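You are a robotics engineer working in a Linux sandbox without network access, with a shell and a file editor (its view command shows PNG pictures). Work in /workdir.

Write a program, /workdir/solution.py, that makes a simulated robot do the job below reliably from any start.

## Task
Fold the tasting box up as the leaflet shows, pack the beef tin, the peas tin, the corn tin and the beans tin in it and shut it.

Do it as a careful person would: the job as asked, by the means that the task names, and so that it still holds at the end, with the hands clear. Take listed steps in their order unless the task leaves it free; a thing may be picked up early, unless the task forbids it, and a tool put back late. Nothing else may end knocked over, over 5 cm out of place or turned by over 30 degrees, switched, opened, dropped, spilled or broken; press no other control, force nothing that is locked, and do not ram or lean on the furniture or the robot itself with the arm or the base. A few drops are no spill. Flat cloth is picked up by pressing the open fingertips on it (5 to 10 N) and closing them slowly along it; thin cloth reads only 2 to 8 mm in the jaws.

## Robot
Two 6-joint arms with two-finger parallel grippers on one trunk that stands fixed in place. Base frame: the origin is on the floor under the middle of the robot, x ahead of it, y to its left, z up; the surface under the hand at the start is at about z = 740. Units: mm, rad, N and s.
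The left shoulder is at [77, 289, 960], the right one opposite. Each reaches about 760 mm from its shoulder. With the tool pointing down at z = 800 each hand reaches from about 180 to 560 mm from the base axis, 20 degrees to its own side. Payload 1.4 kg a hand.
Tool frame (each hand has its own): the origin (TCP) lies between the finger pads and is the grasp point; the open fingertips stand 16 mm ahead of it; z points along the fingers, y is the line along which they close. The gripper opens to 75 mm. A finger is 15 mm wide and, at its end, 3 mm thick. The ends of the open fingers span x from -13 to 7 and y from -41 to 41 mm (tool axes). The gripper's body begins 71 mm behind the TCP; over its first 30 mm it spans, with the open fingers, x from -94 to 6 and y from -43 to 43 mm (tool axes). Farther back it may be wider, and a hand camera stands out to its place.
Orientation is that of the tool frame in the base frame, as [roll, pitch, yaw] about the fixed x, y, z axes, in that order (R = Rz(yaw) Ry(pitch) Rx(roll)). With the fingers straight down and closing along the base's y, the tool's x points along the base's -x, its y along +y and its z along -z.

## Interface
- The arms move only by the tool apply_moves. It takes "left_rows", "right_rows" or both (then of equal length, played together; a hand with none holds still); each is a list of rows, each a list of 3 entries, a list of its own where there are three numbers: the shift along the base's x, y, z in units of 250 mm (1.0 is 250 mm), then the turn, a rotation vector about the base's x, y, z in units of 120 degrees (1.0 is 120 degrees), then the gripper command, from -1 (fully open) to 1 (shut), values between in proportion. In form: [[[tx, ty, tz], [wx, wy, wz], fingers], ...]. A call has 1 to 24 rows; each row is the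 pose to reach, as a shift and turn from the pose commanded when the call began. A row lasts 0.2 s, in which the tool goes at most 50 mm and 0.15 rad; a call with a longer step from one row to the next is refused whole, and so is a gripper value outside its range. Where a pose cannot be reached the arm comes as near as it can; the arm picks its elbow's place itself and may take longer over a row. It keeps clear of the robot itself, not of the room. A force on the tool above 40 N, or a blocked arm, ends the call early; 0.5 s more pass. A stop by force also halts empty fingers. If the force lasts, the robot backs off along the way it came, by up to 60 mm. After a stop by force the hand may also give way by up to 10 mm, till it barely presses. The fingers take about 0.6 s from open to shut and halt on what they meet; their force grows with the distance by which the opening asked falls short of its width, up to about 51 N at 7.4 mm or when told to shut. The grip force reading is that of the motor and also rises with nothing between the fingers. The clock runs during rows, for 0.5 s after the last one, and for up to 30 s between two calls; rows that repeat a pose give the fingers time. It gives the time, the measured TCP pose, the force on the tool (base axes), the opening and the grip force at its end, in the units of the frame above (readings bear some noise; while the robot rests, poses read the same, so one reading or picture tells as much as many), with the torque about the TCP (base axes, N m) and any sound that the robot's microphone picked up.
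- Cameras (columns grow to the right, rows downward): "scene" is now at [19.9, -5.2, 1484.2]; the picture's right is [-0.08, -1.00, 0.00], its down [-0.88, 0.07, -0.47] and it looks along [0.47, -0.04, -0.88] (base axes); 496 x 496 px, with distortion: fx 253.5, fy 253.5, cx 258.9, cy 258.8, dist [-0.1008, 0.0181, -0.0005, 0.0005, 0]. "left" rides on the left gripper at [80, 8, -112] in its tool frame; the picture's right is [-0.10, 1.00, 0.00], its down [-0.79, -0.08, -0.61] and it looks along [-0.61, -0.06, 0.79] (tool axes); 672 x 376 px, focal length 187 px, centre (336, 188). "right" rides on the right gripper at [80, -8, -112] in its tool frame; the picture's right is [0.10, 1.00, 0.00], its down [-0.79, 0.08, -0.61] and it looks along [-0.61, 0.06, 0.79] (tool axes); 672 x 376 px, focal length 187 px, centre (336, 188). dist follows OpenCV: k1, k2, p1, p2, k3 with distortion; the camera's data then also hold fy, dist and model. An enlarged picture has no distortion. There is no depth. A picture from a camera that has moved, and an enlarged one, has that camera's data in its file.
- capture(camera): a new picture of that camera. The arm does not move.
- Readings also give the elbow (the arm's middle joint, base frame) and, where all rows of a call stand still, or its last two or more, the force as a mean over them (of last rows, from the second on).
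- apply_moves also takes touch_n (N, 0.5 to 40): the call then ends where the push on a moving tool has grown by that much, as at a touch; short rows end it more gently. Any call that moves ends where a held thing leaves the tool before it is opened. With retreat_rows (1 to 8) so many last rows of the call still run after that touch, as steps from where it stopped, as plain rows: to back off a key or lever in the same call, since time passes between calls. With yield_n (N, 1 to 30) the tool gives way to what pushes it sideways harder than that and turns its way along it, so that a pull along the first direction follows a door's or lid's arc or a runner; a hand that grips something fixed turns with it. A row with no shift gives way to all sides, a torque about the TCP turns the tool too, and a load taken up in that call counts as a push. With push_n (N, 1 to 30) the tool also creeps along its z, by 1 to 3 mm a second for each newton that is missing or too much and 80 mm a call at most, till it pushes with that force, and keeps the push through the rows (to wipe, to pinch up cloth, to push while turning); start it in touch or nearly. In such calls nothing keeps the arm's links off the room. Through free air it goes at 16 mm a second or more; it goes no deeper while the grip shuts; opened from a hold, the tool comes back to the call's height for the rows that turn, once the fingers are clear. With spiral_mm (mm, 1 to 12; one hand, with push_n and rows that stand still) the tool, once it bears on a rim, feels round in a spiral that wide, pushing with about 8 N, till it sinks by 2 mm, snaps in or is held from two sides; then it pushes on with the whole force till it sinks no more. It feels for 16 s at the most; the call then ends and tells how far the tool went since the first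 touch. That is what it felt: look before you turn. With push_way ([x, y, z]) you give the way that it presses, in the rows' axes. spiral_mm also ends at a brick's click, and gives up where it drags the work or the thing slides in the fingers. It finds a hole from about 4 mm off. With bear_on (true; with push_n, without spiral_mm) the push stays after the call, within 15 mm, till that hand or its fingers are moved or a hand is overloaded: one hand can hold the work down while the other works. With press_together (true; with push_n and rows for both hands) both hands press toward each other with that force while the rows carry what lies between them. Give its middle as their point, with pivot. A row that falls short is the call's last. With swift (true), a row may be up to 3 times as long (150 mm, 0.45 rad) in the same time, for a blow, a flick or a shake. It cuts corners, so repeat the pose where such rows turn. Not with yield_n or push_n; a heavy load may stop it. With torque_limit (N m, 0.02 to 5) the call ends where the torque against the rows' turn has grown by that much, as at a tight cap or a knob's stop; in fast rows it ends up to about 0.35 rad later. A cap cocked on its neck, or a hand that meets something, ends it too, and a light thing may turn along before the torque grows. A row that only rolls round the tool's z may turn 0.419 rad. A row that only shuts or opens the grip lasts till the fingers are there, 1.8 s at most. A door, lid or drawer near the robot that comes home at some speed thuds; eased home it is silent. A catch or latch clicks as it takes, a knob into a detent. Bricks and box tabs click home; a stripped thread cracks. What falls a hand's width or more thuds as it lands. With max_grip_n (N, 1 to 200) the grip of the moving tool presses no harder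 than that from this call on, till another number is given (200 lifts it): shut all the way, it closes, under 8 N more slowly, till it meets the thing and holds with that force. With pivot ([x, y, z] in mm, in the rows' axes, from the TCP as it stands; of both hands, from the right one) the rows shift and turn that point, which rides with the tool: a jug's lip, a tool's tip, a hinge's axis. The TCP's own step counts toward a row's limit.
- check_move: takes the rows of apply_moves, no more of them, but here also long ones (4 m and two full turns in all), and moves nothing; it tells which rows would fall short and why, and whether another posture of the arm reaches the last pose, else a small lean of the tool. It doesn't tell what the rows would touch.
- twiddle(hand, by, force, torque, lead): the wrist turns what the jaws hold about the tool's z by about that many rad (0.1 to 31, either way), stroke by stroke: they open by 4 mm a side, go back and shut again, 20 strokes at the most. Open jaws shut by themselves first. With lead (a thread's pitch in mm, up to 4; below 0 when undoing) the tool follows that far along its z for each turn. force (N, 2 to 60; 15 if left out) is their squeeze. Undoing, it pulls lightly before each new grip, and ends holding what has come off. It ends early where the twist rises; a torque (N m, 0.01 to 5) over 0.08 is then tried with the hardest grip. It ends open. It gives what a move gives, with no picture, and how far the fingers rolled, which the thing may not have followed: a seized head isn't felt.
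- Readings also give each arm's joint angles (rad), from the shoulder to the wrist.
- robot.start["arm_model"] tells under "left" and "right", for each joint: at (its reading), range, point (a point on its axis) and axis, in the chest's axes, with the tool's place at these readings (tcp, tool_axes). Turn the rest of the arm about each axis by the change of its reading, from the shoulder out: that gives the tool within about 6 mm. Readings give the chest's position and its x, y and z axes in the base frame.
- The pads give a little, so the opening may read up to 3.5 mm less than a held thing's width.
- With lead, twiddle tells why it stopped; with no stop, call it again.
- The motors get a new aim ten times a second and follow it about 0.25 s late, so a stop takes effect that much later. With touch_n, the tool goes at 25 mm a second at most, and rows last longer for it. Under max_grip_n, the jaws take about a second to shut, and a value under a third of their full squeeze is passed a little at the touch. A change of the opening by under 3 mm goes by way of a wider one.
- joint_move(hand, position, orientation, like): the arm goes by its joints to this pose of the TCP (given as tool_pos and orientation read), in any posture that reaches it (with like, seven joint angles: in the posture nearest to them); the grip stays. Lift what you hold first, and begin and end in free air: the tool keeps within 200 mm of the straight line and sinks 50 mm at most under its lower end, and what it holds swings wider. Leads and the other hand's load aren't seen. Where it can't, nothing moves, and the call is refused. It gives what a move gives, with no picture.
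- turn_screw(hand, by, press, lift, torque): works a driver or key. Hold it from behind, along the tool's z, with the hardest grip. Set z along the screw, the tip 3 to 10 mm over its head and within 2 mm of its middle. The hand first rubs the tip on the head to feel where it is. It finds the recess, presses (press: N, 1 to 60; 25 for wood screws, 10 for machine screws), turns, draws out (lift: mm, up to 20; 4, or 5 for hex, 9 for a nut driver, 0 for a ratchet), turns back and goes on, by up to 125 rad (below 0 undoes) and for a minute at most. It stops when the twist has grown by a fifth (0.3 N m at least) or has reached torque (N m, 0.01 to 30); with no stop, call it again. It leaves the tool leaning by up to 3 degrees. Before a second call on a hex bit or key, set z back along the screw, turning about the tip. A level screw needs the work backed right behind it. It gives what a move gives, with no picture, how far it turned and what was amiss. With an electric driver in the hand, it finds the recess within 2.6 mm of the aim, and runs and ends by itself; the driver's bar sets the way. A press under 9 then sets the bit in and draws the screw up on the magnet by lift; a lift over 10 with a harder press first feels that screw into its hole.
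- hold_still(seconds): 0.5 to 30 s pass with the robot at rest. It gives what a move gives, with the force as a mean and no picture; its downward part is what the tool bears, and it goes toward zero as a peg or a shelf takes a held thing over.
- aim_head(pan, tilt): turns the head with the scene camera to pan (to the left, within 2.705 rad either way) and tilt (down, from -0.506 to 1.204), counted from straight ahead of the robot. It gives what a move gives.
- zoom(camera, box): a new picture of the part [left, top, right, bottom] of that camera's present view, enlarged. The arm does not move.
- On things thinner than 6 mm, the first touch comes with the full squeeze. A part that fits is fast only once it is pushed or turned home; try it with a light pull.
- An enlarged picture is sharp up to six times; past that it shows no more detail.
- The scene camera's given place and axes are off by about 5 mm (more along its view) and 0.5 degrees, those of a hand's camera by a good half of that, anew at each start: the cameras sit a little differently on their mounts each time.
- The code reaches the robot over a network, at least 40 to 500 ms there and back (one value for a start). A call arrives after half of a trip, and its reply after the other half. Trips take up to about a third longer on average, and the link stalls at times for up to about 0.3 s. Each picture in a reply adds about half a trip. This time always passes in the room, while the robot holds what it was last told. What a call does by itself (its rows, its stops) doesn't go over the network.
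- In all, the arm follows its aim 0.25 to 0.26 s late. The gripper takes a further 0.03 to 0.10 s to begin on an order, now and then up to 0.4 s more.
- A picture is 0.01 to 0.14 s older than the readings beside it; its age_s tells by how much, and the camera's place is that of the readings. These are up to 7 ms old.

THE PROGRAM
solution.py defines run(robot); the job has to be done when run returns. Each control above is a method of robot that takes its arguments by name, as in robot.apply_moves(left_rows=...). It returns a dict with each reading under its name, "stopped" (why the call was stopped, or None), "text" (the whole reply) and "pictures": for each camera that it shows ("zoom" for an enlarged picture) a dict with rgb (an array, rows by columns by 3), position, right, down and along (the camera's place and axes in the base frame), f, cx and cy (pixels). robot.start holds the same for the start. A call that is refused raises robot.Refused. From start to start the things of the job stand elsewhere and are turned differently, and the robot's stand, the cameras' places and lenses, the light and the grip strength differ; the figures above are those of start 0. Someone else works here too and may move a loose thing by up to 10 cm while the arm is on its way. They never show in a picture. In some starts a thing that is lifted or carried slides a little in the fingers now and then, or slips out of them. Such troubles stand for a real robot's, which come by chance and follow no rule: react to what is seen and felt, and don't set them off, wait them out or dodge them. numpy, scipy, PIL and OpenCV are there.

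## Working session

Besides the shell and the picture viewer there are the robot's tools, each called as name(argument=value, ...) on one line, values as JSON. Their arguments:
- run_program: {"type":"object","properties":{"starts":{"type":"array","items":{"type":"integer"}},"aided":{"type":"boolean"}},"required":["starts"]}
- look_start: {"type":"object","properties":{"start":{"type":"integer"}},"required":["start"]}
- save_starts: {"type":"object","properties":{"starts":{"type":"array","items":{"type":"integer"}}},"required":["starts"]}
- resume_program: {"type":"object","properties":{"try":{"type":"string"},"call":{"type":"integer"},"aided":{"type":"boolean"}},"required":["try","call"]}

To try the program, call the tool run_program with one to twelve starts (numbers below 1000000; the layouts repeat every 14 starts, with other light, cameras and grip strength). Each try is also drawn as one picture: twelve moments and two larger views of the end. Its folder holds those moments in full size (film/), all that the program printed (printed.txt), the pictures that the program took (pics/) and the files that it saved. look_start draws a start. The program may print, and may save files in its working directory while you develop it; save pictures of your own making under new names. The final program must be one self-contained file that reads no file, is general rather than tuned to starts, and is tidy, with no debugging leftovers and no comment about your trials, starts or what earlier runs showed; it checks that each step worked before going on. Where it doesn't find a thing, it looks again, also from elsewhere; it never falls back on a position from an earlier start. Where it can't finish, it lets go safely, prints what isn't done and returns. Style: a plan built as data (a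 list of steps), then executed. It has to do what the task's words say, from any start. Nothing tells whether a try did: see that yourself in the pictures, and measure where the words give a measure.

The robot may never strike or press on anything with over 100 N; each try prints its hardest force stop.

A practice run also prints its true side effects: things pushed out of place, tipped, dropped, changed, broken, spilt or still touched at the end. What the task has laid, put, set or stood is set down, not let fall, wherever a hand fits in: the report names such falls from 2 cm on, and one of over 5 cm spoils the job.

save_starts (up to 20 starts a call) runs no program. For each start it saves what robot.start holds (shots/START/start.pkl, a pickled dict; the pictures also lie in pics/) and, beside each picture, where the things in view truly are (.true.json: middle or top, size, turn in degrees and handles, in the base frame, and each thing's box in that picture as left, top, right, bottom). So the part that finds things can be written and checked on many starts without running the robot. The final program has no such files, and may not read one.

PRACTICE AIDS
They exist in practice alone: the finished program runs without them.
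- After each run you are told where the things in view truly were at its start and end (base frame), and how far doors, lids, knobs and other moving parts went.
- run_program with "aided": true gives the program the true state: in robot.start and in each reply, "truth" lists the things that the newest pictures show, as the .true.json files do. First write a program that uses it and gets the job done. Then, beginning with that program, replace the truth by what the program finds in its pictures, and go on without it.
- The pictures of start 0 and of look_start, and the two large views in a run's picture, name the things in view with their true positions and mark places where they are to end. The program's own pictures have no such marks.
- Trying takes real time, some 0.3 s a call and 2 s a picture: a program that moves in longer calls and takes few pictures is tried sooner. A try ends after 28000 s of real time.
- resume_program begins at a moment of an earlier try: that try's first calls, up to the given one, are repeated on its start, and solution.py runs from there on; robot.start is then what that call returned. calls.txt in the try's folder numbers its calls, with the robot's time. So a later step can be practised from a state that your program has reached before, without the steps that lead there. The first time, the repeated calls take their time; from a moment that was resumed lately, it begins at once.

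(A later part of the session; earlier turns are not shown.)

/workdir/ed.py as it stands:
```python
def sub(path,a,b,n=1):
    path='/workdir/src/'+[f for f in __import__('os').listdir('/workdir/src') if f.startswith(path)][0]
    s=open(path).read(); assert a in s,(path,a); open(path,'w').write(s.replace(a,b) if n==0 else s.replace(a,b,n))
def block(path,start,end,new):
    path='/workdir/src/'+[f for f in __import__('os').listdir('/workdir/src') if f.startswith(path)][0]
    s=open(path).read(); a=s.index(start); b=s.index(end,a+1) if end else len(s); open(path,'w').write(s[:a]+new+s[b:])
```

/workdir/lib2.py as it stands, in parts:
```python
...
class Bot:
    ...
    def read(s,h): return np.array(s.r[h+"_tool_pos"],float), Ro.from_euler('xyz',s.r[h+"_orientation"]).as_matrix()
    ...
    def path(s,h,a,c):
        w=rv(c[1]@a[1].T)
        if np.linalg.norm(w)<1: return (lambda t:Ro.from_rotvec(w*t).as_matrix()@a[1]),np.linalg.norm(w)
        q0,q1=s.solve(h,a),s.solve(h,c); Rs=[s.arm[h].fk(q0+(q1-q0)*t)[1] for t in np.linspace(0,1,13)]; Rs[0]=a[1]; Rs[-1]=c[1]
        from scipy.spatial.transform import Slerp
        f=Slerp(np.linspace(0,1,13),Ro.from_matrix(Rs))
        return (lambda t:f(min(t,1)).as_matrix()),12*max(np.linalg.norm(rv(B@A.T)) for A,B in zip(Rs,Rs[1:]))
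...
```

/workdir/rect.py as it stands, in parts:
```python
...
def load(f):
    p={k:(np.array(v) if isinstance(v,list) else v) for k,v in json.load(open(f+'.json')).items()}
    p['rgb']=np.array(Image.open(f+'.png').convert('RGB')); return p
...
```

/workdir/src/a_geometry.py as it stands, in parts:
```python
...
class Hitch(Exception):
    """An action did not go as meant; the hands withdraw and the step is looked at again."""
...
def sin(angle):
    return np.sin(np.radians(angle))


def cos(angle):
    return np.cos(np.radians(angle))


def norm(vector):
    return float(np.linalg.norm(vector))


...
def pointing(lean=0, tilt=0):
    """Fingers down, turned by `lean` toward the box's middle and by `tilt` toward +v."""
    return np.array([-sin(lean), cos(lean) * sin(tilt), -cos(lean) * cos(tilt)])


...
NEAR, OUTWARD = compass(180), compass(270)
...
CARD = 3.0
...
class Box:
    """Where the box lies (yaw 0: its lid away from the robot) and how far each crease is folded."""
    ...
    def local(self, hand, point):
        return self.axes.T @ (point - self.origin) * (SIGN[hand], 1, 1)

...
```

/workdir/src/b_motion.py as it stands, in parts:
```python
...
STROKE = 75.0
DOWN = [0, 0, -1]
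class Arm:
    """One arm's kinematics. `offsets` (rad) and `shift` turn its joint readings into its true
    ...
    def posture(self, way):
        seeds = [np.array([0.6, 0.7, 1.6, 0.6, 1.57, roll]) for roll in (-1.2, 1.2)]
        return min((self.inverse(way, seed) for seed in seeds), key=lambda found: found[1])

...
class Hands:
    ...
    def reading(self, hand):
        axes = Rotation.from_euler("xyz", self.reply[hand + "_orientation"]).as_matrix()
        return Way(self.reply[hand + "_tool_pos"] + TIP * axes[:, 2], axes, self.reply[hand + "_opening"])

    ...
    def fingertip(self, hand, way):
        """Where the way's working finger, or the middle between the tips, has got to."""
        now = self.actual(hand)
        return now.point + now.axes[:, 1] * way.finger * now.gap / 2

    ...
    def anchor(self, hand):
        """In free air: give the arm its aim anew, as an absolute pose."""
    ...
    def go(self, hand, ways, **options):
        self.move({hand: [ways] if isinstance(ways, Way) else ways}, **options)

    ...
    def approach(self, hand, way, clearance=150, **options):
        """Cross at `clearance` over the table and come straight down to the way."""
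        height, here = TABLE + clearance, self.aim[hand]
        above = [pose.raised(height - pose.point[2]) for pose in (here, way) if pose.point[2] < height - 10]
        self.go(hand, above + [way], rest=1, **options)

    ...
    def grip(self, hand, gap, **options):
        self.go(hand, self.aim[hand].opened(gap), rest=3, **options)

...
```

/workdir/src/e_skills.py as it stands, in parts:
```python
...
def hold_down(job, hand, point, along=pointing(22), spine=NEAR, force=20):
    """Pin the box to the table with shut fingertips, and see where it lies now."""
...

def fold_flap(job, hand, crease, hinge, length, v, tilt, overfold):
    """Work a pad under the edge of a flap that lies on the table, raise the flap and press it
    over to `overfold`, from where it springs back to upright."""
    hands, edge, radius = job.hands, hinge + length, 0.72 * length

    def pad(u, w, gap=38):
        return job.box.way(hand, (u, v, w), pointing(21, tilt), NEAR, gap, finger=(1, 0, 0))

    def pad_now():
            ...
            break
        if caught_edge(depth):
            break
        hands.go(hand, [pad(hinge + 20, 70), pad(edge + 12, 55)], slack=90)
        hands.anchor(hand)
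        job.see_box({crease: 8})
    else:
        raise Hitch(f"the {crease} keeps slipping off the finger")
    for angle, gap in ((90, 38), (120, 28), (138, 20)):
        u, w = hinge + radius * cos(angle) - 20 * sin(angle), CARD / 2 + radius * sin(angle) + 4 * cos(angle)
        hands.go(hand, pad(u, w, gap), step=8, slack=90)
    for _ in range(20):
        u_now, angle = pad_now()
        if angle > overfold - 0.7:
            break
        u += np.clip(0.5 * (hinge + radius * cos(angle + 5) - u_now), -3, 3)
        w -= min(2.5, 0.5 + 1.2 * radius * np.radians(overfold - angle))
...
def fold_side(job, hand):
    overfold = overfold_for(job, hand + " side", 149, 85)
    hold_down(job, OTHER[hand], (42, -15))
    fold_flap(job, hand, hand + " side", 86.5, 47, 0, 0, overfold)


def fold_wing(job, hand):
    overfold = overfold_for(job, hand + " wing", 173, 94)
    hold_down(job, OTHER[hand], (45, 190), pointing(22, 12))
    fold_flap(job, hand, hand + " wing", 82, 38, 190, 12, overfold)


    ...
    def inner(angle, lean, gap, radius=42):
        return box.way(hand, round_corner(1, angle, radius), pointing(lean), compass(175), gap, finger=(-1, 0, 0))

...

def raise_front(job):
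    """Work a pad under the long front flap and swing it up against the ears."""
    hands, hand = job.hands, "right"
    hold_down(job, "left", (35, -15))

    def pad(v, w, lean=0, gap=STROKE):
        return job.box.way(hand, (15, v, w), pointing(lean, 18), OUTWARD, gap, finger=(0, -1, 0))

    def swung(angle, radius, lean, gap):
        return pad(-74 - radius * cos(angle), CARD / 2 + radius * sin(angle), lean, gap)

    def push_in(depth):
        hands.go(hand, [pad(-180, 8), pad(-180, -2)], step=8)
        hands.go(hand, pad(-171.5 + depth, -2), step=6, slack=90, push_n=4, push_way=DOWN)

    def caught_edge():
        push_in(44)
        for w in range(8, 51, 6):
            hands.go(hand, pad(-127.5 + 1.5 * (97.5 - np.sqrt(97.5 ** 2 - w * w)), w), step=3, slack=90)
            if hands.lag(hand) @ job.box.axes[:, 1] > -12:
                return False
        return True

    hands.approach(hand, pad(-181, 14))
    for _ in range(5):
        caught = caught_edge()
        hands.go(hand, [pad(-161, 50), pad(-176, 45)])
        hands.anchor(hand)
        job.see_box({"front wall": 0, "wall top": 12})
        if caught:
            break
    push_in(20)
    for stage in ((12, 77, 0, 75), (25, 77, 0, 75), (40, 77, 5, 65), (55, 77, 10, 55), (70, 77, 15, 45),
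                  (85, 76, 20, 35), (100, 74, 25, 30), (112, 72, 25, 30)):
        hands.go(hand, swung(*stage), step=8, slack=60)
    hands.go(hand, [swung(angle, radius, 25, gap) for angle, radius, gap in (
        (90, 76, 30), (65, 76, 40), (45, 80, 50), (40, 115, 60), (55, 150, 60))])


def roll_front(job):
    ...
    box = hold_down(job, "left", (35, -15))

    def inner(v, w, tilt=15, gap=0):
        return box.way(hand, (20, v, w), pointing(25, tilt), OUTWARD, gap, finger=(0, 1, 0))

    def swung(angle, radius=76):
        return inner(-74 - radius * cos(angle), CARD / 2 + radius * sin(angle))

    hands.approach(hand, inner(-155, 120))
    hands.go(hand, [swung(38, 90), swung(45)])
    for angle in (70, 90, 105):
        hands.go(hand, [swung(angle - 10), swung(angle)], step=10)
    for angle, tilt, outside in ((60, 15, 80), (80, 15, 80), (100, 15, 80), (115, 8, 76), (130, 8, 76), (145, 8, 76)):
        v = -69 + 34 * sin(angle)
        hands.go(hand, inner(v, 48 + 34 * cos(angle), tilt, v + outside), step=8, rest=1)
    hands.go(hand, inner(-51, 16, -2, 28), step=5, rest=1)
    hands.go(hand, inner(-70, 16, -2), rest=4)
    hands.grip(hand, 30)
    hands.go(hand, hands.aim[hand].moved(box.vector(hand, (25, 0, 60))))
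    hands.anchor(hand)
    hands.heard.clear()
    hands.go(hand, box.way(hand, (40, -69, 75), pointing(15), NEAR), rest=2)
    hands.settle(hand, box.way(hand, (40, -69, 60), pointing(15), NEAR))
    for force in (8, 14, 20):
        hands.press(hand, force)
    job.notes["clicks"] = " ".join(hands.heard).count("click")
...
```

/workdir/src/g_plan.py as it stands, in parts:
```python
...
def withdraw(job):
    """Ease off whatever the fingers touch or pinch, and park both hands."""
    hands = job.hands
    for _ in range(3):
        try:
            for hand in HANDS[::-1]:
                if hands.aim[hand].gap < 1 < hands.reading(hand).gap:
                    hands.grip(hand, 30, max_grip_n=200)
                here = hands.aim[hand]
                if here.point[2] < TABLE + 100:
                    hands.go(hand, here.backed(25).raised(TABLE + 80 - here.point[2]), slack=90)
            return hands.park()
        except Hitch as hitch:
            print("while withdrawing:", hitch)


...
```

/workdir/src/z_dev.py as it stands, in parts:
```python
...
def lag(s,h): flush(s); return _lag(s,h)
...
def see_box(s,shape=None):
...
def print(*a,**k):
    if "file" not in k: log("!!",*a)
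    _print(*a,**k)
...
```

```bash
cd /workdir; cat src/c_vision.py | sed -n 1,175p
```

```text
# ---------------------------------------------------------------- pictures

class Picture:
    """A camera's picture with its place; `colours` and `brightness` are given per pixel."""

    def __init__(self, shot):
        self.position = np.array(shot["position"], float)
        self.axes = Rotation.from_matrix(np.column_stack([shot["right"], shot["down"], shot["along"]])).as_matrix()
        self.focal = np.array([shot["f"], shot.get("fy", shot["f"])])
        self.centre = np.array([shot["cx"], shot["cy"]]) - 0.5
        self.distortion = shot.get("dist")
        self.rgb = cv2.GaussianBlur(shot["rgb"].astype(np.float32), (0, 0), 0.6)
        self.brightness = self.rgb.mean(axis=2)
        self.colours = np.log((self.rgb[..., ::2] + 8) / (self.rgb[..., 1:2] + 8))
        self.clear = np.ones_like(self.brightness)

    def project(self, points, position=None, axes=None):
        position, axes = (self.position, self.axes) if position is None else (position, axes)
        rays = (points - position) @ axes
        plane = rays[..., :2] / np.maximum(rays[..., 2:], 1.0)
        if self.distortion is not None:
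            k1, k2, p1, p2, k3 = self.distortion
            x, y, r = plane[..., 0], plane[..., 1], (plane ** 2).sum(axis=-1)
            scale = 1 + k1 * r + k2 * r ** 2 + k3 * r ** 3
            plane = np.stack([x * scale + 2 * p1 * x * y + p2 * (r + 2 * x * x),
                              y * scale + p1 * (r + 2 * y * y) + 2 * p2 * x * y], axis=-1)
        return self.centre + self.focal * plane

    def scale(self, point):
        """Pixels per mm at that point."""
        return self.focal[0] / max(1.0, (point - self.position) @ self.axes[:, 2])

    def sample(self, layer, pixels):
        pixels = pixels.astype(np.float32)
        return cv2.remap(layer, pixels[..., 0], pixels[..., 1], cv2.INTER_LINEAR)

    def from_above(self, layer, height, cell):
        """The layer on a level grid over the table (rows along x, columns along y), and the grid."""
        x, y = np.meshgrid(np.arange(60, 880, cell), np.arange(-600, 640, cell), indexing="ij")
        grid = np.stack([x, y, np.full(x.shape, height)], axis=-1)
        return self.sample(layer, self.project(grid)), grid

    def paint(self, canvas, points, value=255):
        """Fill the convex hull of the points' image."""
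        pixels = np.clip(self.project(points.reshape(-1, 3)), -4000, 4000)
        cv2.fillConvexPoly(canvas, cv2.convexHull((16 * pixels).round().astype(np.int32)), value, cv2.LINE_AA, 4)

    def canvas(self):
        return np.zeros(self.brightness.shape, np.uint8)

    def white(self):
        return np.median(self.colours[self.brightness > np.percentile(self.brightness, 75)], axis=0)

    def likeness(self, colour):
        """From -1 to 1: whether a pixel has the hue of `colour` and about half its strength or more."""
        colour = np.float32(colour)
        share = self.colours @ colour / (colour @ colour)
        astray = np.linalg.norm(self.colours - share[..., None] * colour, axis=2) / norm(colour)
        return np.clip(3 * (share - 0.3 - astray), -1, 1) * self.clear


def climb(score, start, moves, scales):
    """Pattern search: the nearby values with the best score, and that score."""
    best, top = np.array(start, float), score(start)
    for scale in scales:
        for _ in range(8):
            before = top
            for move in [sign * scale * move for move in moves for sign in (1, -1)]:
                while (value := score(best + move)) > top:
                    best, top = best + move, value
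            if top == before:
                break
    return best, top


# ---------------------------------------------------------------- seeing the flat blank

def outline_marks():
    """Points along the blank's longer edges and their outward normals, in the box frame."""
    points, normals = [], []
    for a, b in zip(BLANK_OUTLINE, np.roll(BLANK_OUTLINE, -1, axis=0)):
        length, (du, dv) = norm(b - a), unit(b - a)
        if length >= 12:
            for along in np.linspace(2.5, length - 2.5, int(length / 4)):
                points.append((a[0] + du * along, a[1] + dv * along, CARD))
                normals.append((dv, -du, 0))
    return np.array(points), np.array(normals)


def card_edges(picture, pixels, normals, reach):
    """Where card gives way to the table along each normal, and whether it does."""
    along = np.arange(-reach - 3, reach + 3.1, 0.5)
    probes = pixels[:, None] + normals[:, None] * along[:, None]
    blue, bright, brown = (picture.sample(layer, probes) for layer in (
        np.ascontiguousarray(picture.rgb[..., 2]), picture.brightness,
        picture.colours[..., 0] - picture.colours[..., 1]))
    rise = (blue[:, 7:-5] - blue[:, 5:-7]) * (
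        (brown[:, :-12] - brown[:, 12:] > 0.2) & (bright[:, :-12] > 45) & (bright[:, 12:] > 60))
    return pixels + normals * along[6:-6][rise.argmax(axis=1), None], rise.max(axis=1) > 5


def camera_over_blank(picture, box, reaches):
    """The camera's place and axes in the box frame, from the flat blank's outline, or None."""
    points, normals = outline_marks()
    points, normals = box.origin + points @ box.axes.T, normals @ box.axes.T
    points[((picture.position - points) * normals).sum(axis=1) > 0, 2] -= CARD
    tangents = np.cross(UP, normals)

    def camera(change):
        return picture.position + change[:3], matrix_of(change[3:] / 100) @ picture.axes

    change = np.zeros(6)
    for reach in reaches:
        pixels = picture.project(points, *camera(change))
        across = (picture.project(points + tangents, *camera(change)) - pixels)[:, ::-1] * (-1, 1)
        across /= np.linalg.norm(across, axis=1, keepdims=True) + 1e-9
        edges, found = card_edges(picture, pixels, across, reach)
        if found.sum() < 60:
            return None
        fit = least_squares(lambda x: np.r_[((picture.project(points, *camera(x)) - edges) * across)
                                            .sum(axis=1)[found], 0.03 * x],
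                            change, loss="cauchy", f_scale=max(0.5, reach / 6))
        change = fit.x
    position, axes = camera(change)
    good = (np.abs(fit.fun) < 1).sum() > max(60, 0.7 * found.sum())
    return (box.axes.T @ (position - box.origin), box.axes.T @ axes) if good else None


# ---------------------------------------------------------------- seeing the box

RANGES = {"side": (0, 115), "ear": (-50, 130), "wall": (0, 100), "top": (-10, 100),
          "lid": (-15, 100), "tuck": (-10, 110), "wing": (0, 120)}


def card_layer(picture):
    """From -1 (table) to 1 (card)."""
    share = (picture.colours[..., 0] - picture.colours[..., 1]) / (CARD_COLOUR[0] - CARD_COLOUR[1])
    return np.float32(np.clip(4 * (share - 0.55), -1, 1) * picture.clear)


def rim_layer(picture):
    """High where the dark flutes show in a cut edge."""
    around = cv2.medianBlur(picture.brightness.astype(np.uint8), 15).astype(np.float32) + 5
    darker = cv2.GaussianBlur(np.abs(1 - (picture.brightness + 5) / around), (0, 0), 0.8)
    return np.float32((np.clip(darker / 0.12, 0, 2) - 0.7) * picture.clear)


def fluted_edges():
    """For each panel, the corners at which its cut edges across the flutes begin."""
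    return {name: [i for i, (a, b) in enumerate(zip(panel.outline, panel.outline[1:] + panel.outline[:1]))
                   if abs(b[1] - a[1]) > 1.5 * abs(b[0] - a[0]) and max(abs(a[0]), abs(b[0])) > 100]
            for name, panel in PANELS.items()}


FLUTED = fluted_edges()


def draw_box(picture, box):
    """The box as the picture should show it: where there is card, and where fluted edges."""
    card, rims = picture.canvas(), picture.canvas()
    for name, slab in sorted(box.slabs().items(), key=lambda item: item[1][..., 2].max()):
        picture.paint(card, slab)
        picture.paint(rims, slab, 0)
        for i in FLUTED[name]:
            rim = slab[:, [i, (i + 1) % slab.shape[1]]]
            if np.cross(rim[0, 1] - rim[0, 0], rim[1, 0] - rim[0, 0]) @ unit(picture.position - rim[0, 0]) > 0:
                picture.paint(rims, rim)
    return card, rims


def fit_box(pictures, guess, creases):
    """The box that suits the pictures best, with its pose and the named creases left free, and its score."""
    layers = [(picture, card_layer(picture), rim_layer(picture), 255 * picture.scale(guess.origin) ** 2)
              for picture in pictures]
    start = np.r_[guess.pose, [guess[crease] for crease in creases]]
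```

```bash
cd /workdir; cat off.py; sed -n 175,281p src/c_vision.py | head -60; cat > /tmp/t1.py <<'EOF'
exec(open('/workdir/off.py').read())
st=pickle.load(open('/workdir/shots/10/start.pkl','rb'))
arm=Arm(st['arm_model']['right'],np.array(st['chest position']))
print(arm.limits.round(2))
for bx,by in ((398,0),(398,40),(405,60)):
  for u in (15,-10):
    out=[]
    for lean,tilt,v,w in ((0,12,-183,2),(20,12,-183,2),(0,20,-183,2),(20,20,-183,2),(20,-25,-150,45),(25,18,-120,75)):
        way=Box(bx,by,0).way("right",(u,v,w),pointing(lean,tilt),OUTWARD,75,finger=(0,-1,0))
        q,e=arm.posture(way); out.append("%.2f/%.1f"%(q[2],e))
    print(bx,by,u,out)
EOF
python3 /tmp/t1.py
```

```text
# offline helpers
import pickle,glob,numpy as np,cv2
src=''.join(open(f).read() for f in sorted(glob.glob('/workdir/src/[a-y]_*.py')))
exec(src,globals())
np.set_printoptions(precision=1,suppress=True,linewidth=170)
def recs(path,kinds=None):
    out=[]
    with open(path,'rb') as f:
        while True:
            try: r=pickle.load(f)
            except EOFError: break
            if kinds is None or r['kind'] in kinds: out.append(r)
    return out
def pic(d):
    p=Picture({**d['shot'],'rgb':cv2.imdecode(d['jpg'],1)}); p.colours-=d['white']; p.position,p.axes=d['position'],d['axes']
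    p.clear=np.unpackbits(d['clear'])[:p.brightness.size].reshape(p.brightness.shape).astype(np.float32); p.camera=d['camera']; p.shot=d['shot']; return p
def tpose(r):
    b=r['truth']['tasting box']; return np.array([*b['centre'][:2],(b['yaw']+270)%360-180])
def tangles(r): return {n:t['now'] for n,t in r['truth'].items() if 'now' in t and n in PANELS}
    start = np.r_[guess.pose, [guess[crease] for crease in creases]]

    limits = np.reshape([RANGES[crease.split()[-1]] for crease in creases], (-1, 2)).T

    def build(values):
        return Box(*values[:3], {**guess.angles, **dict(zip(creases, np.clip(values[3:], *limits)))})

    def score(values):
        total = -0.3 * np.abs(values - start)[3:].sum()
        for picture, card_seen, rims_seen, area in layers:
            card, rims = draw_box(picture, build(values))
            total += (np.vdot(card_seen, np.float32(card)) + np.vdot(rims_seen, np.float32(rims))) / area
        return total

    singles = np.diag([1, 1, 0.4] + [1.5] * len(creases))
    pairs = [singles[3 + i] - singles[3 + creases.index(PANELS[crease].parent)]
             for i, crease in enumerate(creases) if PANELS[crease].parent in creases]
    values, _ = climb(score, start, singles[:3], (4, 2))
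    for i, crease in 2 * list(enumerate(creases, 3)):
        tries = [np.r_[values[:i], angle, values[i + 1:]] for angle in np.arange(*limits[:, i - 3], 3)]
        values = max(tries + [values], key=score)
    values, top = climb(score, values, [*singles, *pairs], (2, 1, 0.5, 0.25))
    return build(values), top


def misfit(picture, box):
    """By how much the card's outline is off the box's, on average; large if too little shows."""
    card, _ = draw_box(picture, box)
    width = 2 * int(8 * picture.scale(box.origin)) + 1
    band = (cv2.morphologyEx(card, cv2.MORPH_GRADIENT, np.ones((width, width))) > 127) & (picture.clear > 0)
    wrong = band & (card_layer(picture) * (card - 127.5) < -64)
    return 16 * wrong.sum() / band.sum() if band.sum() > 300 * width * picture.scale(box.origin) / 2 else 16.0


def search_box(picture, shape):
    """The rough pose of a box folded like `shape`, wherever it lies."""
    cell = 4.0
    seen, grid = picture.from_above(card_layer(picture), TABLE + CARD, cell)
    card, _ = picture.from_above(np.float32(draw_box(picture, shape)[0] > 127), TABLE + CARD, cell)
    middle = (shape.origin[1::-1] - grid[0, 0, 1::-1]) / cell
    best = (-np.inf,)
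    for turn in range(-180, 180, 4):
        warp = cv2.getRotationMatrix2D(tuple(middle), turn, 1)
        warp[:, 2] += 90 - middle
        inside = cv2.warpAffine(card, warp, (181, 181))
        ring = cv2.dilate(inside, np.ones((9, 9))) - inside
        match = cv2.filter2D(seen, -1, inside / inside.sum() - ring / ring.sum(), borderType=cv2.BORDER_CONSTANT)
        best = max(best, (match.max(), *grid.reshape(-1, 3)[match.argmax(), :2], shape.pose[2] + turn))
    return Box(best[1], best[2], (best[3] + 180) % 360 - 180, shape.angles)


def front_edge(picture):
    """The x from which on the white table top is seen."""
    white = (np.linalg.norm(picture.colours, axis=2) < 0.12) & (
        picture.brightness > 0.65 * np.percentile(picture.brightness, 80))
    seen, grid = picture.from_above(np.float32(white), TABLE, 3.0)
    runs = cv2.erode(seen, np.ones((7, 1)), anchor=(0, 0))[:, np.abs(grid[0, :, 1] - 50) < 250] > 0.5
    return float(np.percentile(grid[runs.argmax(axis=0), 0, 0][runs.any(axis=0)], 30))


[[-2.5 -1.5  0.3 -1.5  0.1 -2. ]
 [ 3.   2.   3.   1.5  3.   2. ]]
398 0 15 ['1.95/0.0', '2.33/0.0', '2.02/0.0', '2.41/0.0', '1.67/0.0', '2.24/0.0']
398 0 -10 ['1.83/0.0', '2.23/0.0', '1.90/0.0', '2.31/0.0', '1.58/0.0', '2.15/0.0']
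398 40 15 ['1.75/0.0', '2.17/0.0', '1.82/0.0', '2.24/0.0', '1.52/0.0', '2.10/0.0']
398 40 -10 ['1.61/0.0', '2.07/0.0', '1.68/0.0', '2.13/0.0', '1.41/0.0', '2.00/0.0']
405 60 15 ['1.63/0.0', '2.07/0.0', '1.70/0.0', '2.15/0.0', '1.40/0.0', '2.00/0.0']
405 60 -10 ['1.48/0.0', '1.96/0.0', '1.55/0.0', '2.03/0.0', '1.28/0.0', '1.90/0.0']
```

```bash
cd /workdir; cat > /tmp/t1.py <<'EOF'
exec(open('/workdir/off.py').read())
np.set_printoptions(precision=2)
st=pickle.load(open('/workdir/shots/10/start.pkl','rb'))
arm=Arm(st['arm_model']['right'],np.array(st['chest position']))
print(arm.limits)
for bx,by in ((398,0),(398,40)):
  for u in (15,):
    for lean,tilt,v,w in ((0,12,-183,2),(20,12,-183,2),(0,20,-183,2),(20,20,-183,2),(20,-25,-150,45),(25,18,-120,75)):
        way=Box(bx,by,0).way("right",(u,v,w),pointing(lean,tilt),OUTWARD,75,finger=(0,-1,0))
        q,e=arm.posture(way); print(bx,by,lean,tilt,q,round(e,1))
EOF
python3 /tmp/t1.py; sed -n '/^\[563\]/p' data/log062_10.txt; grep -c SHORT data/log062_10.txt
```

```text
[[-2.51 -1.47  0.3  -1.47  0.1  -1.99]
 [ 2.95  1.99  2.98  1.47  3.04  1.99]]
398 0 0 12 [ 1.13  0.62  1.95  0.48  1.76 -0.45] 0.0
398 0 20 12 [ 1.05  0.41  2.33 -0.    1.57 -0.56] 0.0
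398 0 0 20 [ 1.2   0.59  2.02  0.4   1.9  -0.39] 0.0
398 0 20 20 [ 1.12  0.38  2.41 -0.12  1.71 -0.54] 0.0
398 0 20 -25 [ 0.72  0.74  1.67  0.81  1.03 -0.8 ] 0.0
398 0 25 18 [ 0.9   0.22  2.24  0.15  1.53 -0.73] 0.0
398 40 0 12 [ 1.18  0.72  1.75  0.58  1.76 -0.4 ] 0.0
398 40 20 12 [ 1.1   0.5   2.17  0.06  1.59 -0.51] 0.0
398 40 0 20 [ 1.24  0.69  1.82  0.51  1.9  -0.35] 0.0
398 40 20 20 [ 1.18  0.47  2.24 -0.04  1.74 -0.5 ] 0.0
398 40 20 -25 [ 0.79  0.82  1.52  0.84  1.02 -0.71] 0.0
398 40 25 18 [ 0.97  0.33  2.1   0.19  1.56 -0.67] 0.0
[563] raise_fron:1184 r p[17,-146,25] e[2,-1,0] F[1,-1,1] o75 |
0
```

```bash
cd /workdir; cat > /tmp/e.py <<'EOF'
import sys; sys.path.insert(0,'/workdir')
from ed import *
block('e','def fold_flap(','    for angle, gap in ((90, 38)','''def loosen(job, hand, pad, length, angle, shape):
    """Lift a flap that lies on the table by the friction of a pad on its cut edge, and let it
    spring back to stand a little off the table. `pad(inset, w, lean)` is the pad's Way at `inset`
    from that edge; it turns with the flap, so as to stay flat on the edge."""
    hands = job.hands

    def swung(radius, turn, lean):
        return pad(length - radius * cos(turn), 7 + radius * sin(turn), lean - turn)

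    for depth in (44, 44, 52, 52, 60):
        lean = 5 + depth / 5
        hands.go(hand, pad(-12, 8, lean), rest=1)
        hands.go(hand, pad(-12, 0, lean), step=4)
        hands.go(hand, pad(-12, 0, lean), rest=8, slack=90, push_n=4, push_way=DOWN)
        hands.go(hand, pad(depth, 0, lean), step=6, slack=120, push_n=4, push_way=DOWN)
        hands.go(hand, [swung(length - depth, turn, lean) for turn in np.linspace(0, angle, 7)], step=8, slack=120)
        held = norm(hands.lag(hand)) > 0.4 * depth
        hands.go(hand, [swung(length + 12, angle, lean + 10), pad(-12, 40, lean)], step=20, slack=90)
        hands.anchor(hand)
        job.see_box(shape)
        if held:
            return
    raise Hitch("the flap keeps slipping off the finger")


def fold_flap(job, hand, crease, hinge, length, v, ahead, overfold):
    """Work a pad under the edge of a flap, raise the flap and press it over to `overfold`,
    from where it springs back to upright."""
    hands, edge, radius = job.hands, hinge + length, 0.72 * length

    def pad(u, w, gap=38, lean=21):
        return job.box.way(hand, (u, v, w), pointing(lean) + (0, ahead, 0), NEAR, gap, finger=(1, 0, 0))

    def pad_now():
        u, _, w = job.box.local(hand, hands.fingertip(hand, pad(0, 0)))
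        return u, np.degrees(np.arctan2(w - CARD / 2, u - hinge)) % 360

    hands.approach(hand, pad(edge + 12, 30))
    if job.box[crease] < 25:
        loosen(job, hand, lambda inset, w, lean: pad(edge - inset, w, length - 2, lean), length, 36, {crease: 14})
    hands.go(hand, [pad(edge + 10, 8), pad(edge + 10, -1)], step=8, rest=1)
    hands.go(hand, [pad(edge - inset, share * length - 1) for inset, share in ((24, 0), (32, 0.3), (42, 0.55), (54, 0.72))],
             step=5, slack=90)
''')
sub('e','86.5, 47, 0, 0, overfold','86.5, 47, 0, 0, overfold')
sub('e','82, 38, 190, 12, overfold','82, 38, 195, 0.2, overfold')
block('e','def raise_front(','    for stage in ((12, 77','''def raise_front(job):
    """Work a pad under the long front flap and swing it up against the ears."""
    hands, hand = job.hands, "right"
    hold_down(job, "left", (35, -15))

    def pad(v, w, lean=0, gap=STROKE, tilt=17):
        return job.box.way(hand, (15, v, w), pointing(lean, tilt), OUTWARD, gap, finger=(0, -1, 0))

    def swung(angle, radius, lean, gap):
        return pad(-74 - radius * cos(angle), CARD / 2 + radius * sin(angle), lean, gap)

    hands.approach(hand, pad(-183, 30, 15), clearance=70)
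    if job.box["front wall"] + job.box["wall top"] < 25:
        loosen(job, hand, lambda inset, w, tilt: pad(inset - 171.5, w, 15, tilt=tilt), 72, 40,
               {"front wall": 4, "wall top": 16})
    hands.go(hand, [pad(-180, 8), pad(-180, -1)], step=8, rest=1)
    hands.go(hand, pad(-151, -1), step=6, slack=60)
''')
block('e','    hands.approach(hand, inner(-155, 120))','    hands.grip(hand, 30)','''    hands.approach(hand, inner(-155, 120), clearance=120)
    if job.notes.get("rolled"):
        hands.go(hand, [inner(v + 57, w + 40, 35, 70) for v, w in ((-130, 50), (-118, 26), (-95, 32), (-80, 34))], step=10)
    else:
        hands.go(hand, [swung(38, 90), swung(45)])
        for angle in (70, 90, 105):
            hands.go(hand, [swung(angle - 10), swung(angle)], step=10)
    for angle, tilt, outside in ((60, 15, 80), (80, 15, 80), (100, 15, 80), (115, 8, 76), (130, 8, 76), (145, 8, 76)):
        v = -69 + 34 * sin(angle)
        hands.go(hand, inner(v, 48 + 34 * cos(angle), tilt, v + outside), step=8, rest=1)
    job.notes["rolled"] = True
    for w in (4, 2, 6):
        hands.go(hand, inner(-49, w, -2, 30), step=4, rest=1)
        hands.go(hand, inner(-70, w, -2), rest=5)
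        if hands.reading(hand).gap < 11.5:
            break
''')
sub('g','''        if hands.aim[hand].gap < 1 < hands''','''        if hands.aim[hand].gap < 1 < hands''') if False else None
EOF
python3 /tmp/e.py
./mk.py cals=1 CHECK=True TRIES=2
```

```text
(no output)
```

run_program(starts=[0,3,5,9,10], aided=true)

```text
start 0: the program ran to its end; ended at 746 s after 581 calls; force stops 0; side effects: none; picture: runs/066_start0/film.png
truly, at the start (base frame, mm): tasting box middle [467.0, -88.0, 741.0], turned -124.0 degrees; beef tin middle [390.0, 220.0, 750.0], turned 71.0 degrees; tasting box inside top [469.0, -89.0, 743.0], turned -124.0 degrees; peas tin middle [533.0, 219.0, 750.0], turned 160.0 degrees; corn tin middle [274.0, -228.0, 750.0], turned -139.0 degrees; beans tin middle [407.0, -279.0, 750.0], turned -158.0 degrees; tasting box right front ear middle [323.0, -124.0, 741.0], turned to -0.0 degrees (shut 90.0, open 0.0); tasting box right side middle [406.0, -180.0, 741.0], turned to 0.0 degrees (shut 90.0, open 0.0); tasting box inner wall middle [342.0, -4.0, 741.0], turned to 0.0 degrees (shut 90.0, open 0.0); tasting box front wall middle [386.0, -34.0, 741.0], turned to -0.0 degrees (shut 90.0, open 0.0); tasting box wall top middle [364.0, -19.0, 741.0], turned to -0.0 degrees (shut 90.0, open 0.0); tasting box left front ear middle [445.0, 59.0, 741.0], turned to -0.0 degrees (shut 90.0, open 0.0); tasting box right back ear middle [487.0, -234.0, 741.0], turned to 0.0 degrees (shut 90.0, open 0.0); tasting box back wall middle [549.0, -143.0, 741.0], turned to -0.0 degrees (shut 90.0, open 0.0); tasting box left side middle [529.0, 3.0, 741.0], turned to 0.0 degrees (shut 90.0, open 0.0); tasting box right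 lid wing middle [573.0, -279.0, 741.0], turned to 0.0 degrees (shut 90.0, open 0.0)
truly, at the end (base frame, mm): tasting box middle [340.0, -13.0, 742.0], turned -88.0 degrees; beef tin middle [390.0, 220.0, 750.0], turned 71.0 degrees; tasting box inside top [341.0, -13.0, 743.0], turned -88.0 degrees; peas tin middle [492.0, 264.0, 750.0], turned 165.0 degrees; corn tin middle [331.0, -359.0, 750.0], turned -172.0 degrees; beans tin middle [407.0, -279.0, 750.0], turned -158.0 degrees; tasting box right side middle [344.0, -102.0, 765.0], turned to 83.9 degrees (shut 90.0, open 0.0); tasting box right front ear middle [268.0, -76.0, 768.0], turned to 82.3 degrees (shut 90.0, open 0.0); tasting box left side middle [336.0, 76.0, 765.0], turned to 83.9 degrees (shut 90.0, open 0.0); cup bracket middle [559.0, -655.0, 744.0], turned -90.0 degrees; catch beaker middle [616.0, -540.0, 779.0], turned -90.0 degrees; tasting box left front ear middle [263.0, 44.0, 768.0], turned to 82.3 degrees (shut 90.0, open 0.0); tasting box right back ear middle [412.0, -73.0, 768.0], turned to 91.7 degrees (shut 90.0, open 0.0); tasting box left back ear middle [405.0, 53.0, 768.0], turned to 95.6 degrees (shut 90.0, open 0.0); tasting box inner wall middle [260.0, -17.0, 791.0], turned to 59.8 degrees (shut 90.0, open 0.0); tasting box wall top middle [237.0, -18.0, 781.0], turned to 52.7 degrees (shut 90.0, open 0.0)
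truly, parts that move: tasting box right front ear turns from 90 (shut) to 0 (open) degrees: -0 at the start, -26.1 to 133.1 on the way, 82.3 at the end; tasting box right side turns from 90 (shut) to 0 (open) degrees: 0 at the start, 0 to 145.9 on the way, 83.9 at the end; tasting box inner wall turns from 90 (shut) to 0 (open) degrees: 0 at the start, 0 to 110.5 on the way, 59.8 at the end; tasting box front wall turns from 90 (shut) to 0 (open) degrees: -0 at the start, -0 to 90.5 on the way, 89.6 at the end; tasting box wall top turns from 90 (shut) to 0 (open) degrees: -0 at the start, -0 to 98 on the way, 52.7 at the end; tasting box left front ear turns from 90 (shut) to 0 (open) degrees: -0 at the start, -16.6 to 129.4 on the way, 82.3 at the end; tasting box right back ear turns from 90 (shut) to 0 (open) degrees: 0 at the start, -26.1 to 172 on the way, 91.7 at the end; tasting box back wall turns from 90 (shut) to 0 (open) degrees: -0 at the start, -0.1 to 0.2 on the way, -0.1 at the end
roll the inner wall down into its slots: the box is not seen in the shape it should have
fold the lid's right wing: the box is not seen in the shape it should have
fold the lid's right wing: the box is not seen in the shape it should have
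fold the lid's right wing: the box is not seen in the shape it should have
fold the lid's right wing: the box is not seen in the shape it should have
Not done: fold the lid's right wing; fold the lid's left wing; raise the back wall; fold the tuck flap; pack the beef tin; pack the peas tin; pack the corn tin; pack the beans tin; shut the lid

start 3: the program ran to its end; ended at 255 s after 188 calls; force stops 0; side effects: none; picture: runs/066_start3/film.png
truly, at the start (base frame, mm): tasting box middle [362.0, 69.0, 741.0], turned -96.0 degrees; beef tin middle [397.0, 423.0, 750.0], turned -14.0 degrees; tasting box inside top [364.0, 69.0, 743.0], turned -96.0 degrees; peas tin middle [481.0, 334.0, 750.0], turned -24.0 degrees; corn tin middle [393.0, -199.0, 750.0], turned 69.0 degrees; beans tin middle [522.0, -176.0, 750.0], turned -7.0 degrees; tasting box right front ear middle [252.0, -30.0, 741.0], turned to -0.0 degrees (shut 90.0, open 0.0); tasting box right side middle [351.0, -41.0, 741.0], turned to 0.0 degrees (shut 90.0, open 0.0); tasting box front wall middle [265.0, 79.0, 741.0], turned to -0.0 degrees (shut 90.0, open 0.0); tasting box wall top middle [238.0, 81.0, 741.0], turned to -0.0 degrees (shut 90.0, open 0.0); tasting box inner wall middle [212.0, 84.0, 741.0], turned to -0.0 degrees (shut 90.0, open 0.0); tasting box left front ear middle [274.0, 188.0, 741.0], turned to -0.0 degrees (shut 90.0, open 0.0); tasting box left side middle [374.0, 178.0, 741.0], turned to 0.0 degrees (shut 90.0, open 0.0); tasting box right back ear middle [448.0, -50.0, 741.0], turned to 0.0 degrees (shut 90.0, open 0.0); tasting box left back ear middle [470.0, 168.0, 741.0], turned to 0.0 degrees (shut 90.0, open 0.0); tasting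 box back wall middle [460.0, 59.0, 741.0], turned to -0.0 degrees (shut 90.0, open 0.0)
truly, at the end (base frame, mm): tasting box middle [394.0, 10.0, 741.0], turned -92.0 degrees; beef tin middle [397.0, 423.0, 750.0], turned -14.0 degrees; tasting box inside top [396.0, 10.0, 743.0], turned -92.0 degrees; peas tin middle [481.0, 334.0, 750.0], turned -24.0 degrees; corn tin middle [393.0, -241.0, 750.0], turned 61.0 degrees; beans tin middle [511.0, -242.0, 750.0], turned -1.0 degrees; tasting box left front ear middle [299.0, 124.0, 742.0], turned to 0.0 degrees (shut 90.0, open 0.0); cup bracket middle [559.0, -555.0, 744.0], turned -90.0 degrees; tasting box left side middle [398.0, 120.0, 742.0], turned to 0.1 degrees (shut 90.0, open 0.0); tasting box right front ear middle [290.0, -96.0, 745.0], turned to 0.1 degrees (shut 90.0, open 0.0); catch beaker middle [616.0, -440.0, 779.0], turned -90.0 degrees; tasting box right side middle [389.0, -100.0, 745.0], turned to 9.5 degrees (shut 90.0, open 0.0); tasting box left back ear middle [496.0, 116.0, 742.0], turned to 0.1 degrees (shut 90.0, open 0.0); tasting box right back ear middle [486.0, -104.0, 745.0], turned to 0.1 degrees (shut 90.0, open 0.0)
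truly, parts that move: tasting box right front ear turns from 90 (shut) to 0 (open) degrees: -0 at the start, -0 to 0.1 on the way, 0.1 at the end; tasting box right side turns from 90 (shut) to 0 (open) degrees: 0 at the start, 0 to 27.3 on the way, 9.5 at the end; tasting box front wall turns from 90 (shut) to 0 (open) degrees: -0 at the start, -0 to -0 on the way, 0 at the end; tasting box wall top turns from 90 (shut) to 0 (open) degrees: -0 at the start, -0 to -0 on the way, -0 at the end; tasting box inner wall turns from 90 (shut) to 0 (open) degrees: -0 at the start, -0 to -0 on the way, -0 at the end; tasting box left front ear turns from 90 (shut) to 0 (open) degrees: -0 at the start, -0 to -0 on the way, 0 at the end; tasting box left side turns from 90 (shut) to 0 (open) degrees: 0 at the start, 0 to 0.1 on the way, 0.1 at the end; tasting box right back ear turns from 90 (shut) to 0 (open) degrees: 0 at the start, 0 to 0.1 on the way, 0.1 at the end
Not done: fold up the right side; fold up the left side; fold in the right front ear; fold in the right back ear; fold in the left front ear; fold in the left back ear; raise the front wall; roll the inner wall down into its slots; fold the lid's right wing; fold the lid's left wing; raise the back wall; fold the tuck flap; pack the beef tin; pack the peas tin; pack the corn tin; pack the beans tin; shut the lid

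start 5: the program ran to its end; ended at 575 s after 514 calls; force stops 1, the hardest at 44 N; side effects: none; picture: runs/066_start5/film.png
truly, at the start (base frame, mm): tasting box middle [408.0, -23.0, 741.0], turned -102.0 degrees; beef tin middle [224.0, 186.0, 750.0], turned -104.0 degrees; tasting box inside top [410.0, -23.0, 743.0], turned -102.0 degrees; peas tin middle [476.0, 233.0, 750.0], turned 138.0 degrees; corn tin middle [229.0, -258.0, 750.0], turned -36.0 degrees; beans tin middle [447.0, -228.0, 750.0], turned 74.0 degrees; tasting box right front ear middle [287.0, -110.0, 741.0], turned to -0.0 degrees (shut 90.0, open 0.0); tasting box right side middle [385.0, -131.0, 741.0], turned to 0.0 degrees (shut 90.0, open 0.0); tasting box front wall middle [312.0, -2.0, 741.0], turned to -0.0 degrees (shut 90.0, open 0.0); tasting box wall top middle [286.0, 3.0, 741.0], turned to -0.0 degrees (shut 90.0, open 0.0); tasting box inner wall middle [260.0, 9.0, 741.0], turned to 0.0 degrees (shut 90.0, open 0.0); tasting box left front ear middle [333.0, 106.0, 741.0], turned to -0.0 degrees (shut 90.0, open 0.0); tasting box right back ear middle [480.0, -151.0, 741.0], turned to 0.0 degrees (shut 90.0, open 0.0); tasting box back wall middle [504.0, -43.0, 741.0], turned to -0.0 degrees (shut 90.0, open 0.0); tasting box left side middle [431.0, 85.0, 741.0], turned to 0.0 degrees (shut 90.0, open 0.0); tasting box right lid wing middle [576.0, -161.0, 741.0], turned to 0.0 degrees (shut 90.0, open 0.0)
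truly, at the end (base frame, mm): tasting box middle [426.0, -30.0, 741.0], turned -88.0 degrees; beef tin middle [335.0, 237.0, 750.0], turned -81.0 degrees; tasting box inside top [427.0, -30.0, 743.0], turned -88.0 degrees; peas tin middle [476.0, 233.0, 750.0], turned 138.0 degrees; corn tin middle [342.0, -239.0, 750.0], turned -39.0 degrees; beans tin middle [447.0, -228.0, 750.0], turned 74.0 degrees; catch beaker middle [566.0, -540.0, 779.0], turned -90.0 degrees; cup bracket middle [509.0, -655.0, 744.0], turned -90.0 degrees; tasting box right front ear middle [347.0, -98.0, 770.0], turned to 68.5 degrees (shut 90.0, open 0.0); tasting box right side middle [429.0, -121.0, 765.0], turned to 79.7 degrees (shut 90.0, open 0.0); tasting box left front ear middle [341.0, 33.0, 772.0], turned to 66.7 degrees (shut 90.0, open 0.0); tasting box left side middle [422.0, 63.0, 764.0], turned to 73.6 degrees (shut 90.0, open 0.0); tasting box inner wall middle [275.0, -37.0, 743.0], turned to 0.4 degrees (shut 90.0, open 0.0); tasting box wall top middle [301.0, -36.0, 742.0], turned to 0.5 degrees (shut 90.0, open 0.0); stand leg middle [681.0, -520.0, 813.0], turned 90.0 degrees; tasting box right back ear middle [499.0, -92.0, 769.0], turned to 90.2 degrees (shut 90.0, open 0.0)
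truly, parts that move: tasting box right front ear turns from 90 (shut) to 0 (open) degrees: -0 at the start, -17.8 to 132.8 on the way, 68.5 at the end; tasting box right side turns from 90 (shut) to 0 (open) degrees: 0 at the start, -0.1 to 142.9 on the way, 79.7 at the end; tasting box front wall turns from 90 (shut) to 0 (open) degrees: -0 at the start, -0 to 0.9 on the way, 0.5 at the end; tasting box wall top turns from 90 (shut) to 0 (open) degrees: -0 at the start, -0.1 to 1.2 on the way, 0.5 at the end; tasting box inner wall turns from 90 (shut) to 0 (open) degrees: 0 at the start, -0.1 to 1.3 on the way, 0.4 at the end; tasting box left front ear turns from 90 (shut) to 0 (open) degrees: -0 at the start, -17.1 to 131.3 on the way, 66.7 at the end; tasting box right back ear turns from 90 (shut) to 0 (open) degrees: 0 at the start, -17.8 to 172.1 on the way, 90.2 at the end; tasting box back wall turns from 90 (shut) to 0 (open) degrees: -0 at the start, -0 to 0.1 on the way, 0 at the end
raise the front wall: stopped in row 7 (right hand): the force on the tool passed its limit at 44 N (the readings are from after the stop) (hand on the other arm); the commanded pose is now the measured one
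Not done: raise the front wall; roll the inner wall down into its slots; fold the lid's right wing; fold the lid's left wing; raise the back wall; fold the tuck flap; pack the beef tin; pack the peas tin; pack the corn tin; pack the beans tin; shut the lid

start 9: the program ran to its end; ended at 303 s after 277 calls; force stops 1, the hardest at 40 N; side effects: none; picture: runs/066_start9/film.png
truly, at the start (base frame, mm): tasting box middle [453.0, 103.0, 741.0], turned -79.0 degrees; beef tin middle [384.0, 313.0, 750.0], turned 84.0 degrees; tasting box inside top [455.0, 103.0, 743.0], turned -79.0 degrees; peas tin middle [579.0, 364.0, 750.0], turned 95.0 degrees; corn tin middle [381.0, -211.0, 750.0], turned 140.0 degrees; beans tin middle [677.0, -217.0, 750.0], turned -61.0 degrees; tasting box right front ear middle [375.0, -23.0, 741.0], turned to -0.0 degrees (shut 90.0, open 0.0); tasting box inner wall middle [305.0, 75.0, 741.0], turned to -0.0 degrees (shut 90.0, open 0.0); tasting box wall top middle [331.0, 80.0, 741.0], turned to -0.0 degrees (shut 90.0, open 0.0); tasting box left front ear middle [335.0, 193.0, 741.0], turned to -0.0 degrees (shut 90.0, open 0.0); tasting box front wall middle [357.0, 85.0, 741.0], turned to -0.0 degrees (shut 90.0, open 0.0); tasting box left side middle [433.0, 211.0, 741.0], turned to 0.0 degrees (shut 90.0, open 0.0); tasting box right side middle [473.0, -5.0, 741.0], turned to 0.0 degrees (shut 90.0, open 0.0); tasting box left back ear middle [529.0, 229.0, 741.0], turned to 0.0 degrees (shut 90.0, open 0.0); tasting box back wall middle [549.0, 121.0, 741.0], turned to -0.0 degrees (shut 90.0, open 0.0); tasting box right back ear middle [569.0, 13.0, 741.0], turned to 0.0 degrees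 (shut 90.0, open 0.0)
truly, at the end (base frame, mm): tasting box middle [502.0, 6.0, 741.0], turned -85.0 degrees; beef tin middle [384.0, 313.0, 750.0], turned 84.0 degrees; tasting box inside top [504.0, 6.0, 743.0], turned -85.0 degrees; peas tin middle [488.0, 352.0, 750.0], turned 95.0 degrees; corn tin middle [382.0, -233.0, 750.0], turned 136.0 degrees; beans tin middle [509.0, -258.0, 750.0], turned -65.0 degrees; tasting box left front ear middle [393.0, 107.0, 742.0], turned to 0.1 degrees (shut 90.0, open 0.0); tasting box right front ear middle [412.0, -112.0, 742.0], turned to 0.2 degrees (shut 90.0, open 0.0); tasting box left side middle [493.0, 116.0, 742.0], turned to 0.1 degrees (shut 90.0, open 0.0)
truly, parts that move: tasting box right front ear turns from 90 (shut) to 0 (open) degrees: -0 at the start, -0 to 0.3 on the way, 0.2 at the end; tasting box inner wall turns from 90 (shut) to 0 (open) degrees: -0 at the start, -0 to -0 on the way, -0 at the end; tasting box wall top turns from 90 (shut) to 0 (open) degrees: -0 at the start, -0 to -0 on the way, -0 at the end; tasting box left front ear turns from 90 (shut) to 0 (open) degrees: -0 at the start, -0 to 0.1 on the way, 0.1 at the end; tasting box front wall turns from 90 (shut) to 0 (open) degrees: -0 at the start, -0 to 0.2 on the way, 0.1 at the end; tasting box left side turns from 90 (shut) to 0 (open) degrees: 0 at the start, 0 to 0.1 on the way, 0.1 at the end; tasting box right side turns from 90 (shut) to 0 (open) degrees: 0 at the start, -0.1 to 0.5 on the way, 0.5 at the end; tasting box left back ear turns from 90 (shut) to 0 (open) degrees: 0 at the start, 0 to 0.2 on the way, 0.2 at the end
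fold up the right side: stopped in row 3 (left hand): the force on the tool passed its limit at 40 N (the readings are from after the stop); the commanded pose is now the measured one
Not done: fold up the right side; fold up the left side; fold in the right front ear; fold in the right back ear; fold in the left front ear; fold in the left back ear; raise the front wall; roll the inner wall down into its slots; fold the lid's right wing; fold the lid's left wing; raise the back wall; fold the tuck flap; pack the beef tin; pack the peas tin; pack the corn tin; pack the beans tin; shut the lid

start 10: the program ran to its end; ended at 255 s after 268 calls; force stops 0; side effects: none; picture: runs/066_start10/film.png
truly, at the start (base frame, mm): tasting box middle [403.0, 40.0, 741.0], turned -86.0 degrees; beef tin middle [214.0, 257.0, 750.0], turned 88.0 degrees; tasting box inside top [405.0, 40.0, 743.0], turned -86.0 degrees; peas tin middle [488.0, 292.0, 750.0], turned 14.0 degrees; corn tin middle [229.0, -272.0, 750.0], turned -59.0 degrees; beans tin middle [345.0, -193.0, 750.0], turned -159.0 degrees; tasting box right front ear middle [311.0, -77.0, 741.0], turned to -0.0 degrees (shut 90.0, open 0.0); tasting box right side middle [410.0, -70.0, 741.0], turned to 0.0 degrees (shut 90.0, open 0.0); tasting box left front ear middle [296.0, 143.0, 741.0], turned to -0.0 degrees (shut 90.0, open 0.0); tasting box right back ear middle [507.0, -63.0, 741.0], turned to 0.0 degrees (shut 90.0, open 0.0); tasting box left side middle [396.0, 150.0, 741.0], turned to 0.0 degrees (shut 90.0, open 0.0); tasting box front wall middle [306.0, 33.0, 741.0], turned to -0.0 degrees (shut 90.0, open 0.0); tasting box wall top middle [279.0, 31.0, 741.0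], turned to -0.0 degrees (shut 90.0, open 0.0); tasting box inner wall middle [252.0, 30.0, 741.0], turned to 0.0 degrees (shut 90.0, open 0.0); tasting box back wall middle [501.0, 46.0, 741.0], turned to -0.0 degrees (shut 90.0, open 0.0); tasting box left back ear middle [493.0, 156.0, 741.0], turned to 0.0 degrees (shut 90.0, open 0.0)
truly, at the end (base frame, mm): tasting box middle [402.0, 14.0, 741.0], turned -88.0 degrees; beef tin middle [336.0, 239.0, 750.0], turned 92.0 degrees; tasting box inside top [403.0, 14.0, 743.0], turned -88.0 degrees; peas tin middle [488.0, 292.0, 750.0], turned 14.0 degrees; corn tin middle [332.0, -343.0, 750.0], turned -78.0 degrees; beans tin middle [342.0, -236.0, 750.0], turned -168.0 degrees; cup bracket middle [509.0, -605.0, 744.0], turned -90.0 degrees; catch beaker middle [566.0, -490.0, 779.0], turned -90.0 degrees; tasting box left front ear middle [299.0, 104.0, 764.0], turned to -3.6 degrees (shut 90.0, open 0.0); tasting box right front ear middle [304.0, -83.0, 764.0], turned to -5.0 degrees (shut 90.0, open 0.0); tasting box left side middle [399.0, 105.0, 765.0], turned to 78.8 degrees (shut 90.0, open 0.0); tasting box right side middle [404.0, -77.0, 765.0], turned to 78.5 degrees (shut 90.0, open 0.0); tasting box left back ear middle [496.0, 109.0, 764.0], turned to -3.6 degrees (shut 90.0, open 0.0); stand leg middle [681.0, -470.0, 813.0], turned 90.0 degrees
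truly, parts that move: tasting box right front ear turns from 90 (shut) to 0 (open) degrees: -0 at the start, -18.3 to 0.1 on the way, -5 at the end; tasting box right side turns from 90 (shut) to 0 (open) degrees: 0 at the start, -0.1 to 143.1 on the way, 78.5 at the end; tasting box left front ear turns from 90 (shut) to 0 (open) degrees: -0 at the start, -17 to -0 on the way, -3.6 at the end; tasting box right back ear turns from 90 (shut) to 0 (open) degrees: 0 at the start, -18.2 to 0.2 on the way, -4.8 at the end; tasting box left side turns from 90 (shut) to 0 (open) degrees: 0 at the start, 0 to 142.6 on the way, 78.8 at the end; tasting box front wall turns from 90 (shut) to 0 (open) degrees: -0 at the start, -0 to 0.1 on the way, 0.1 at the end; tasting box wall top turns from 90 (shut) to 0 (open) degrees: -0 at the start, -0 to -0 on the way, -0 at the end; tasting box inner wall turns from 90 (shut) to 0 (open) degrees: 0 at the start, 0 to 0 on the way, -0 at the end
Not done: fold up the left side; fold in the right front ear; fold in the right back ear; fold in the left front ear; fold in the left back ear; raise the front wall; roll the inner wall down into its slots; fold the lid's right wing; fold the lid's left wing; raise the back wall; fold the tuck flap; pack the beef tin; pack the peas tin; pack the corn tin; pack the beans tin; shut the lid
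```

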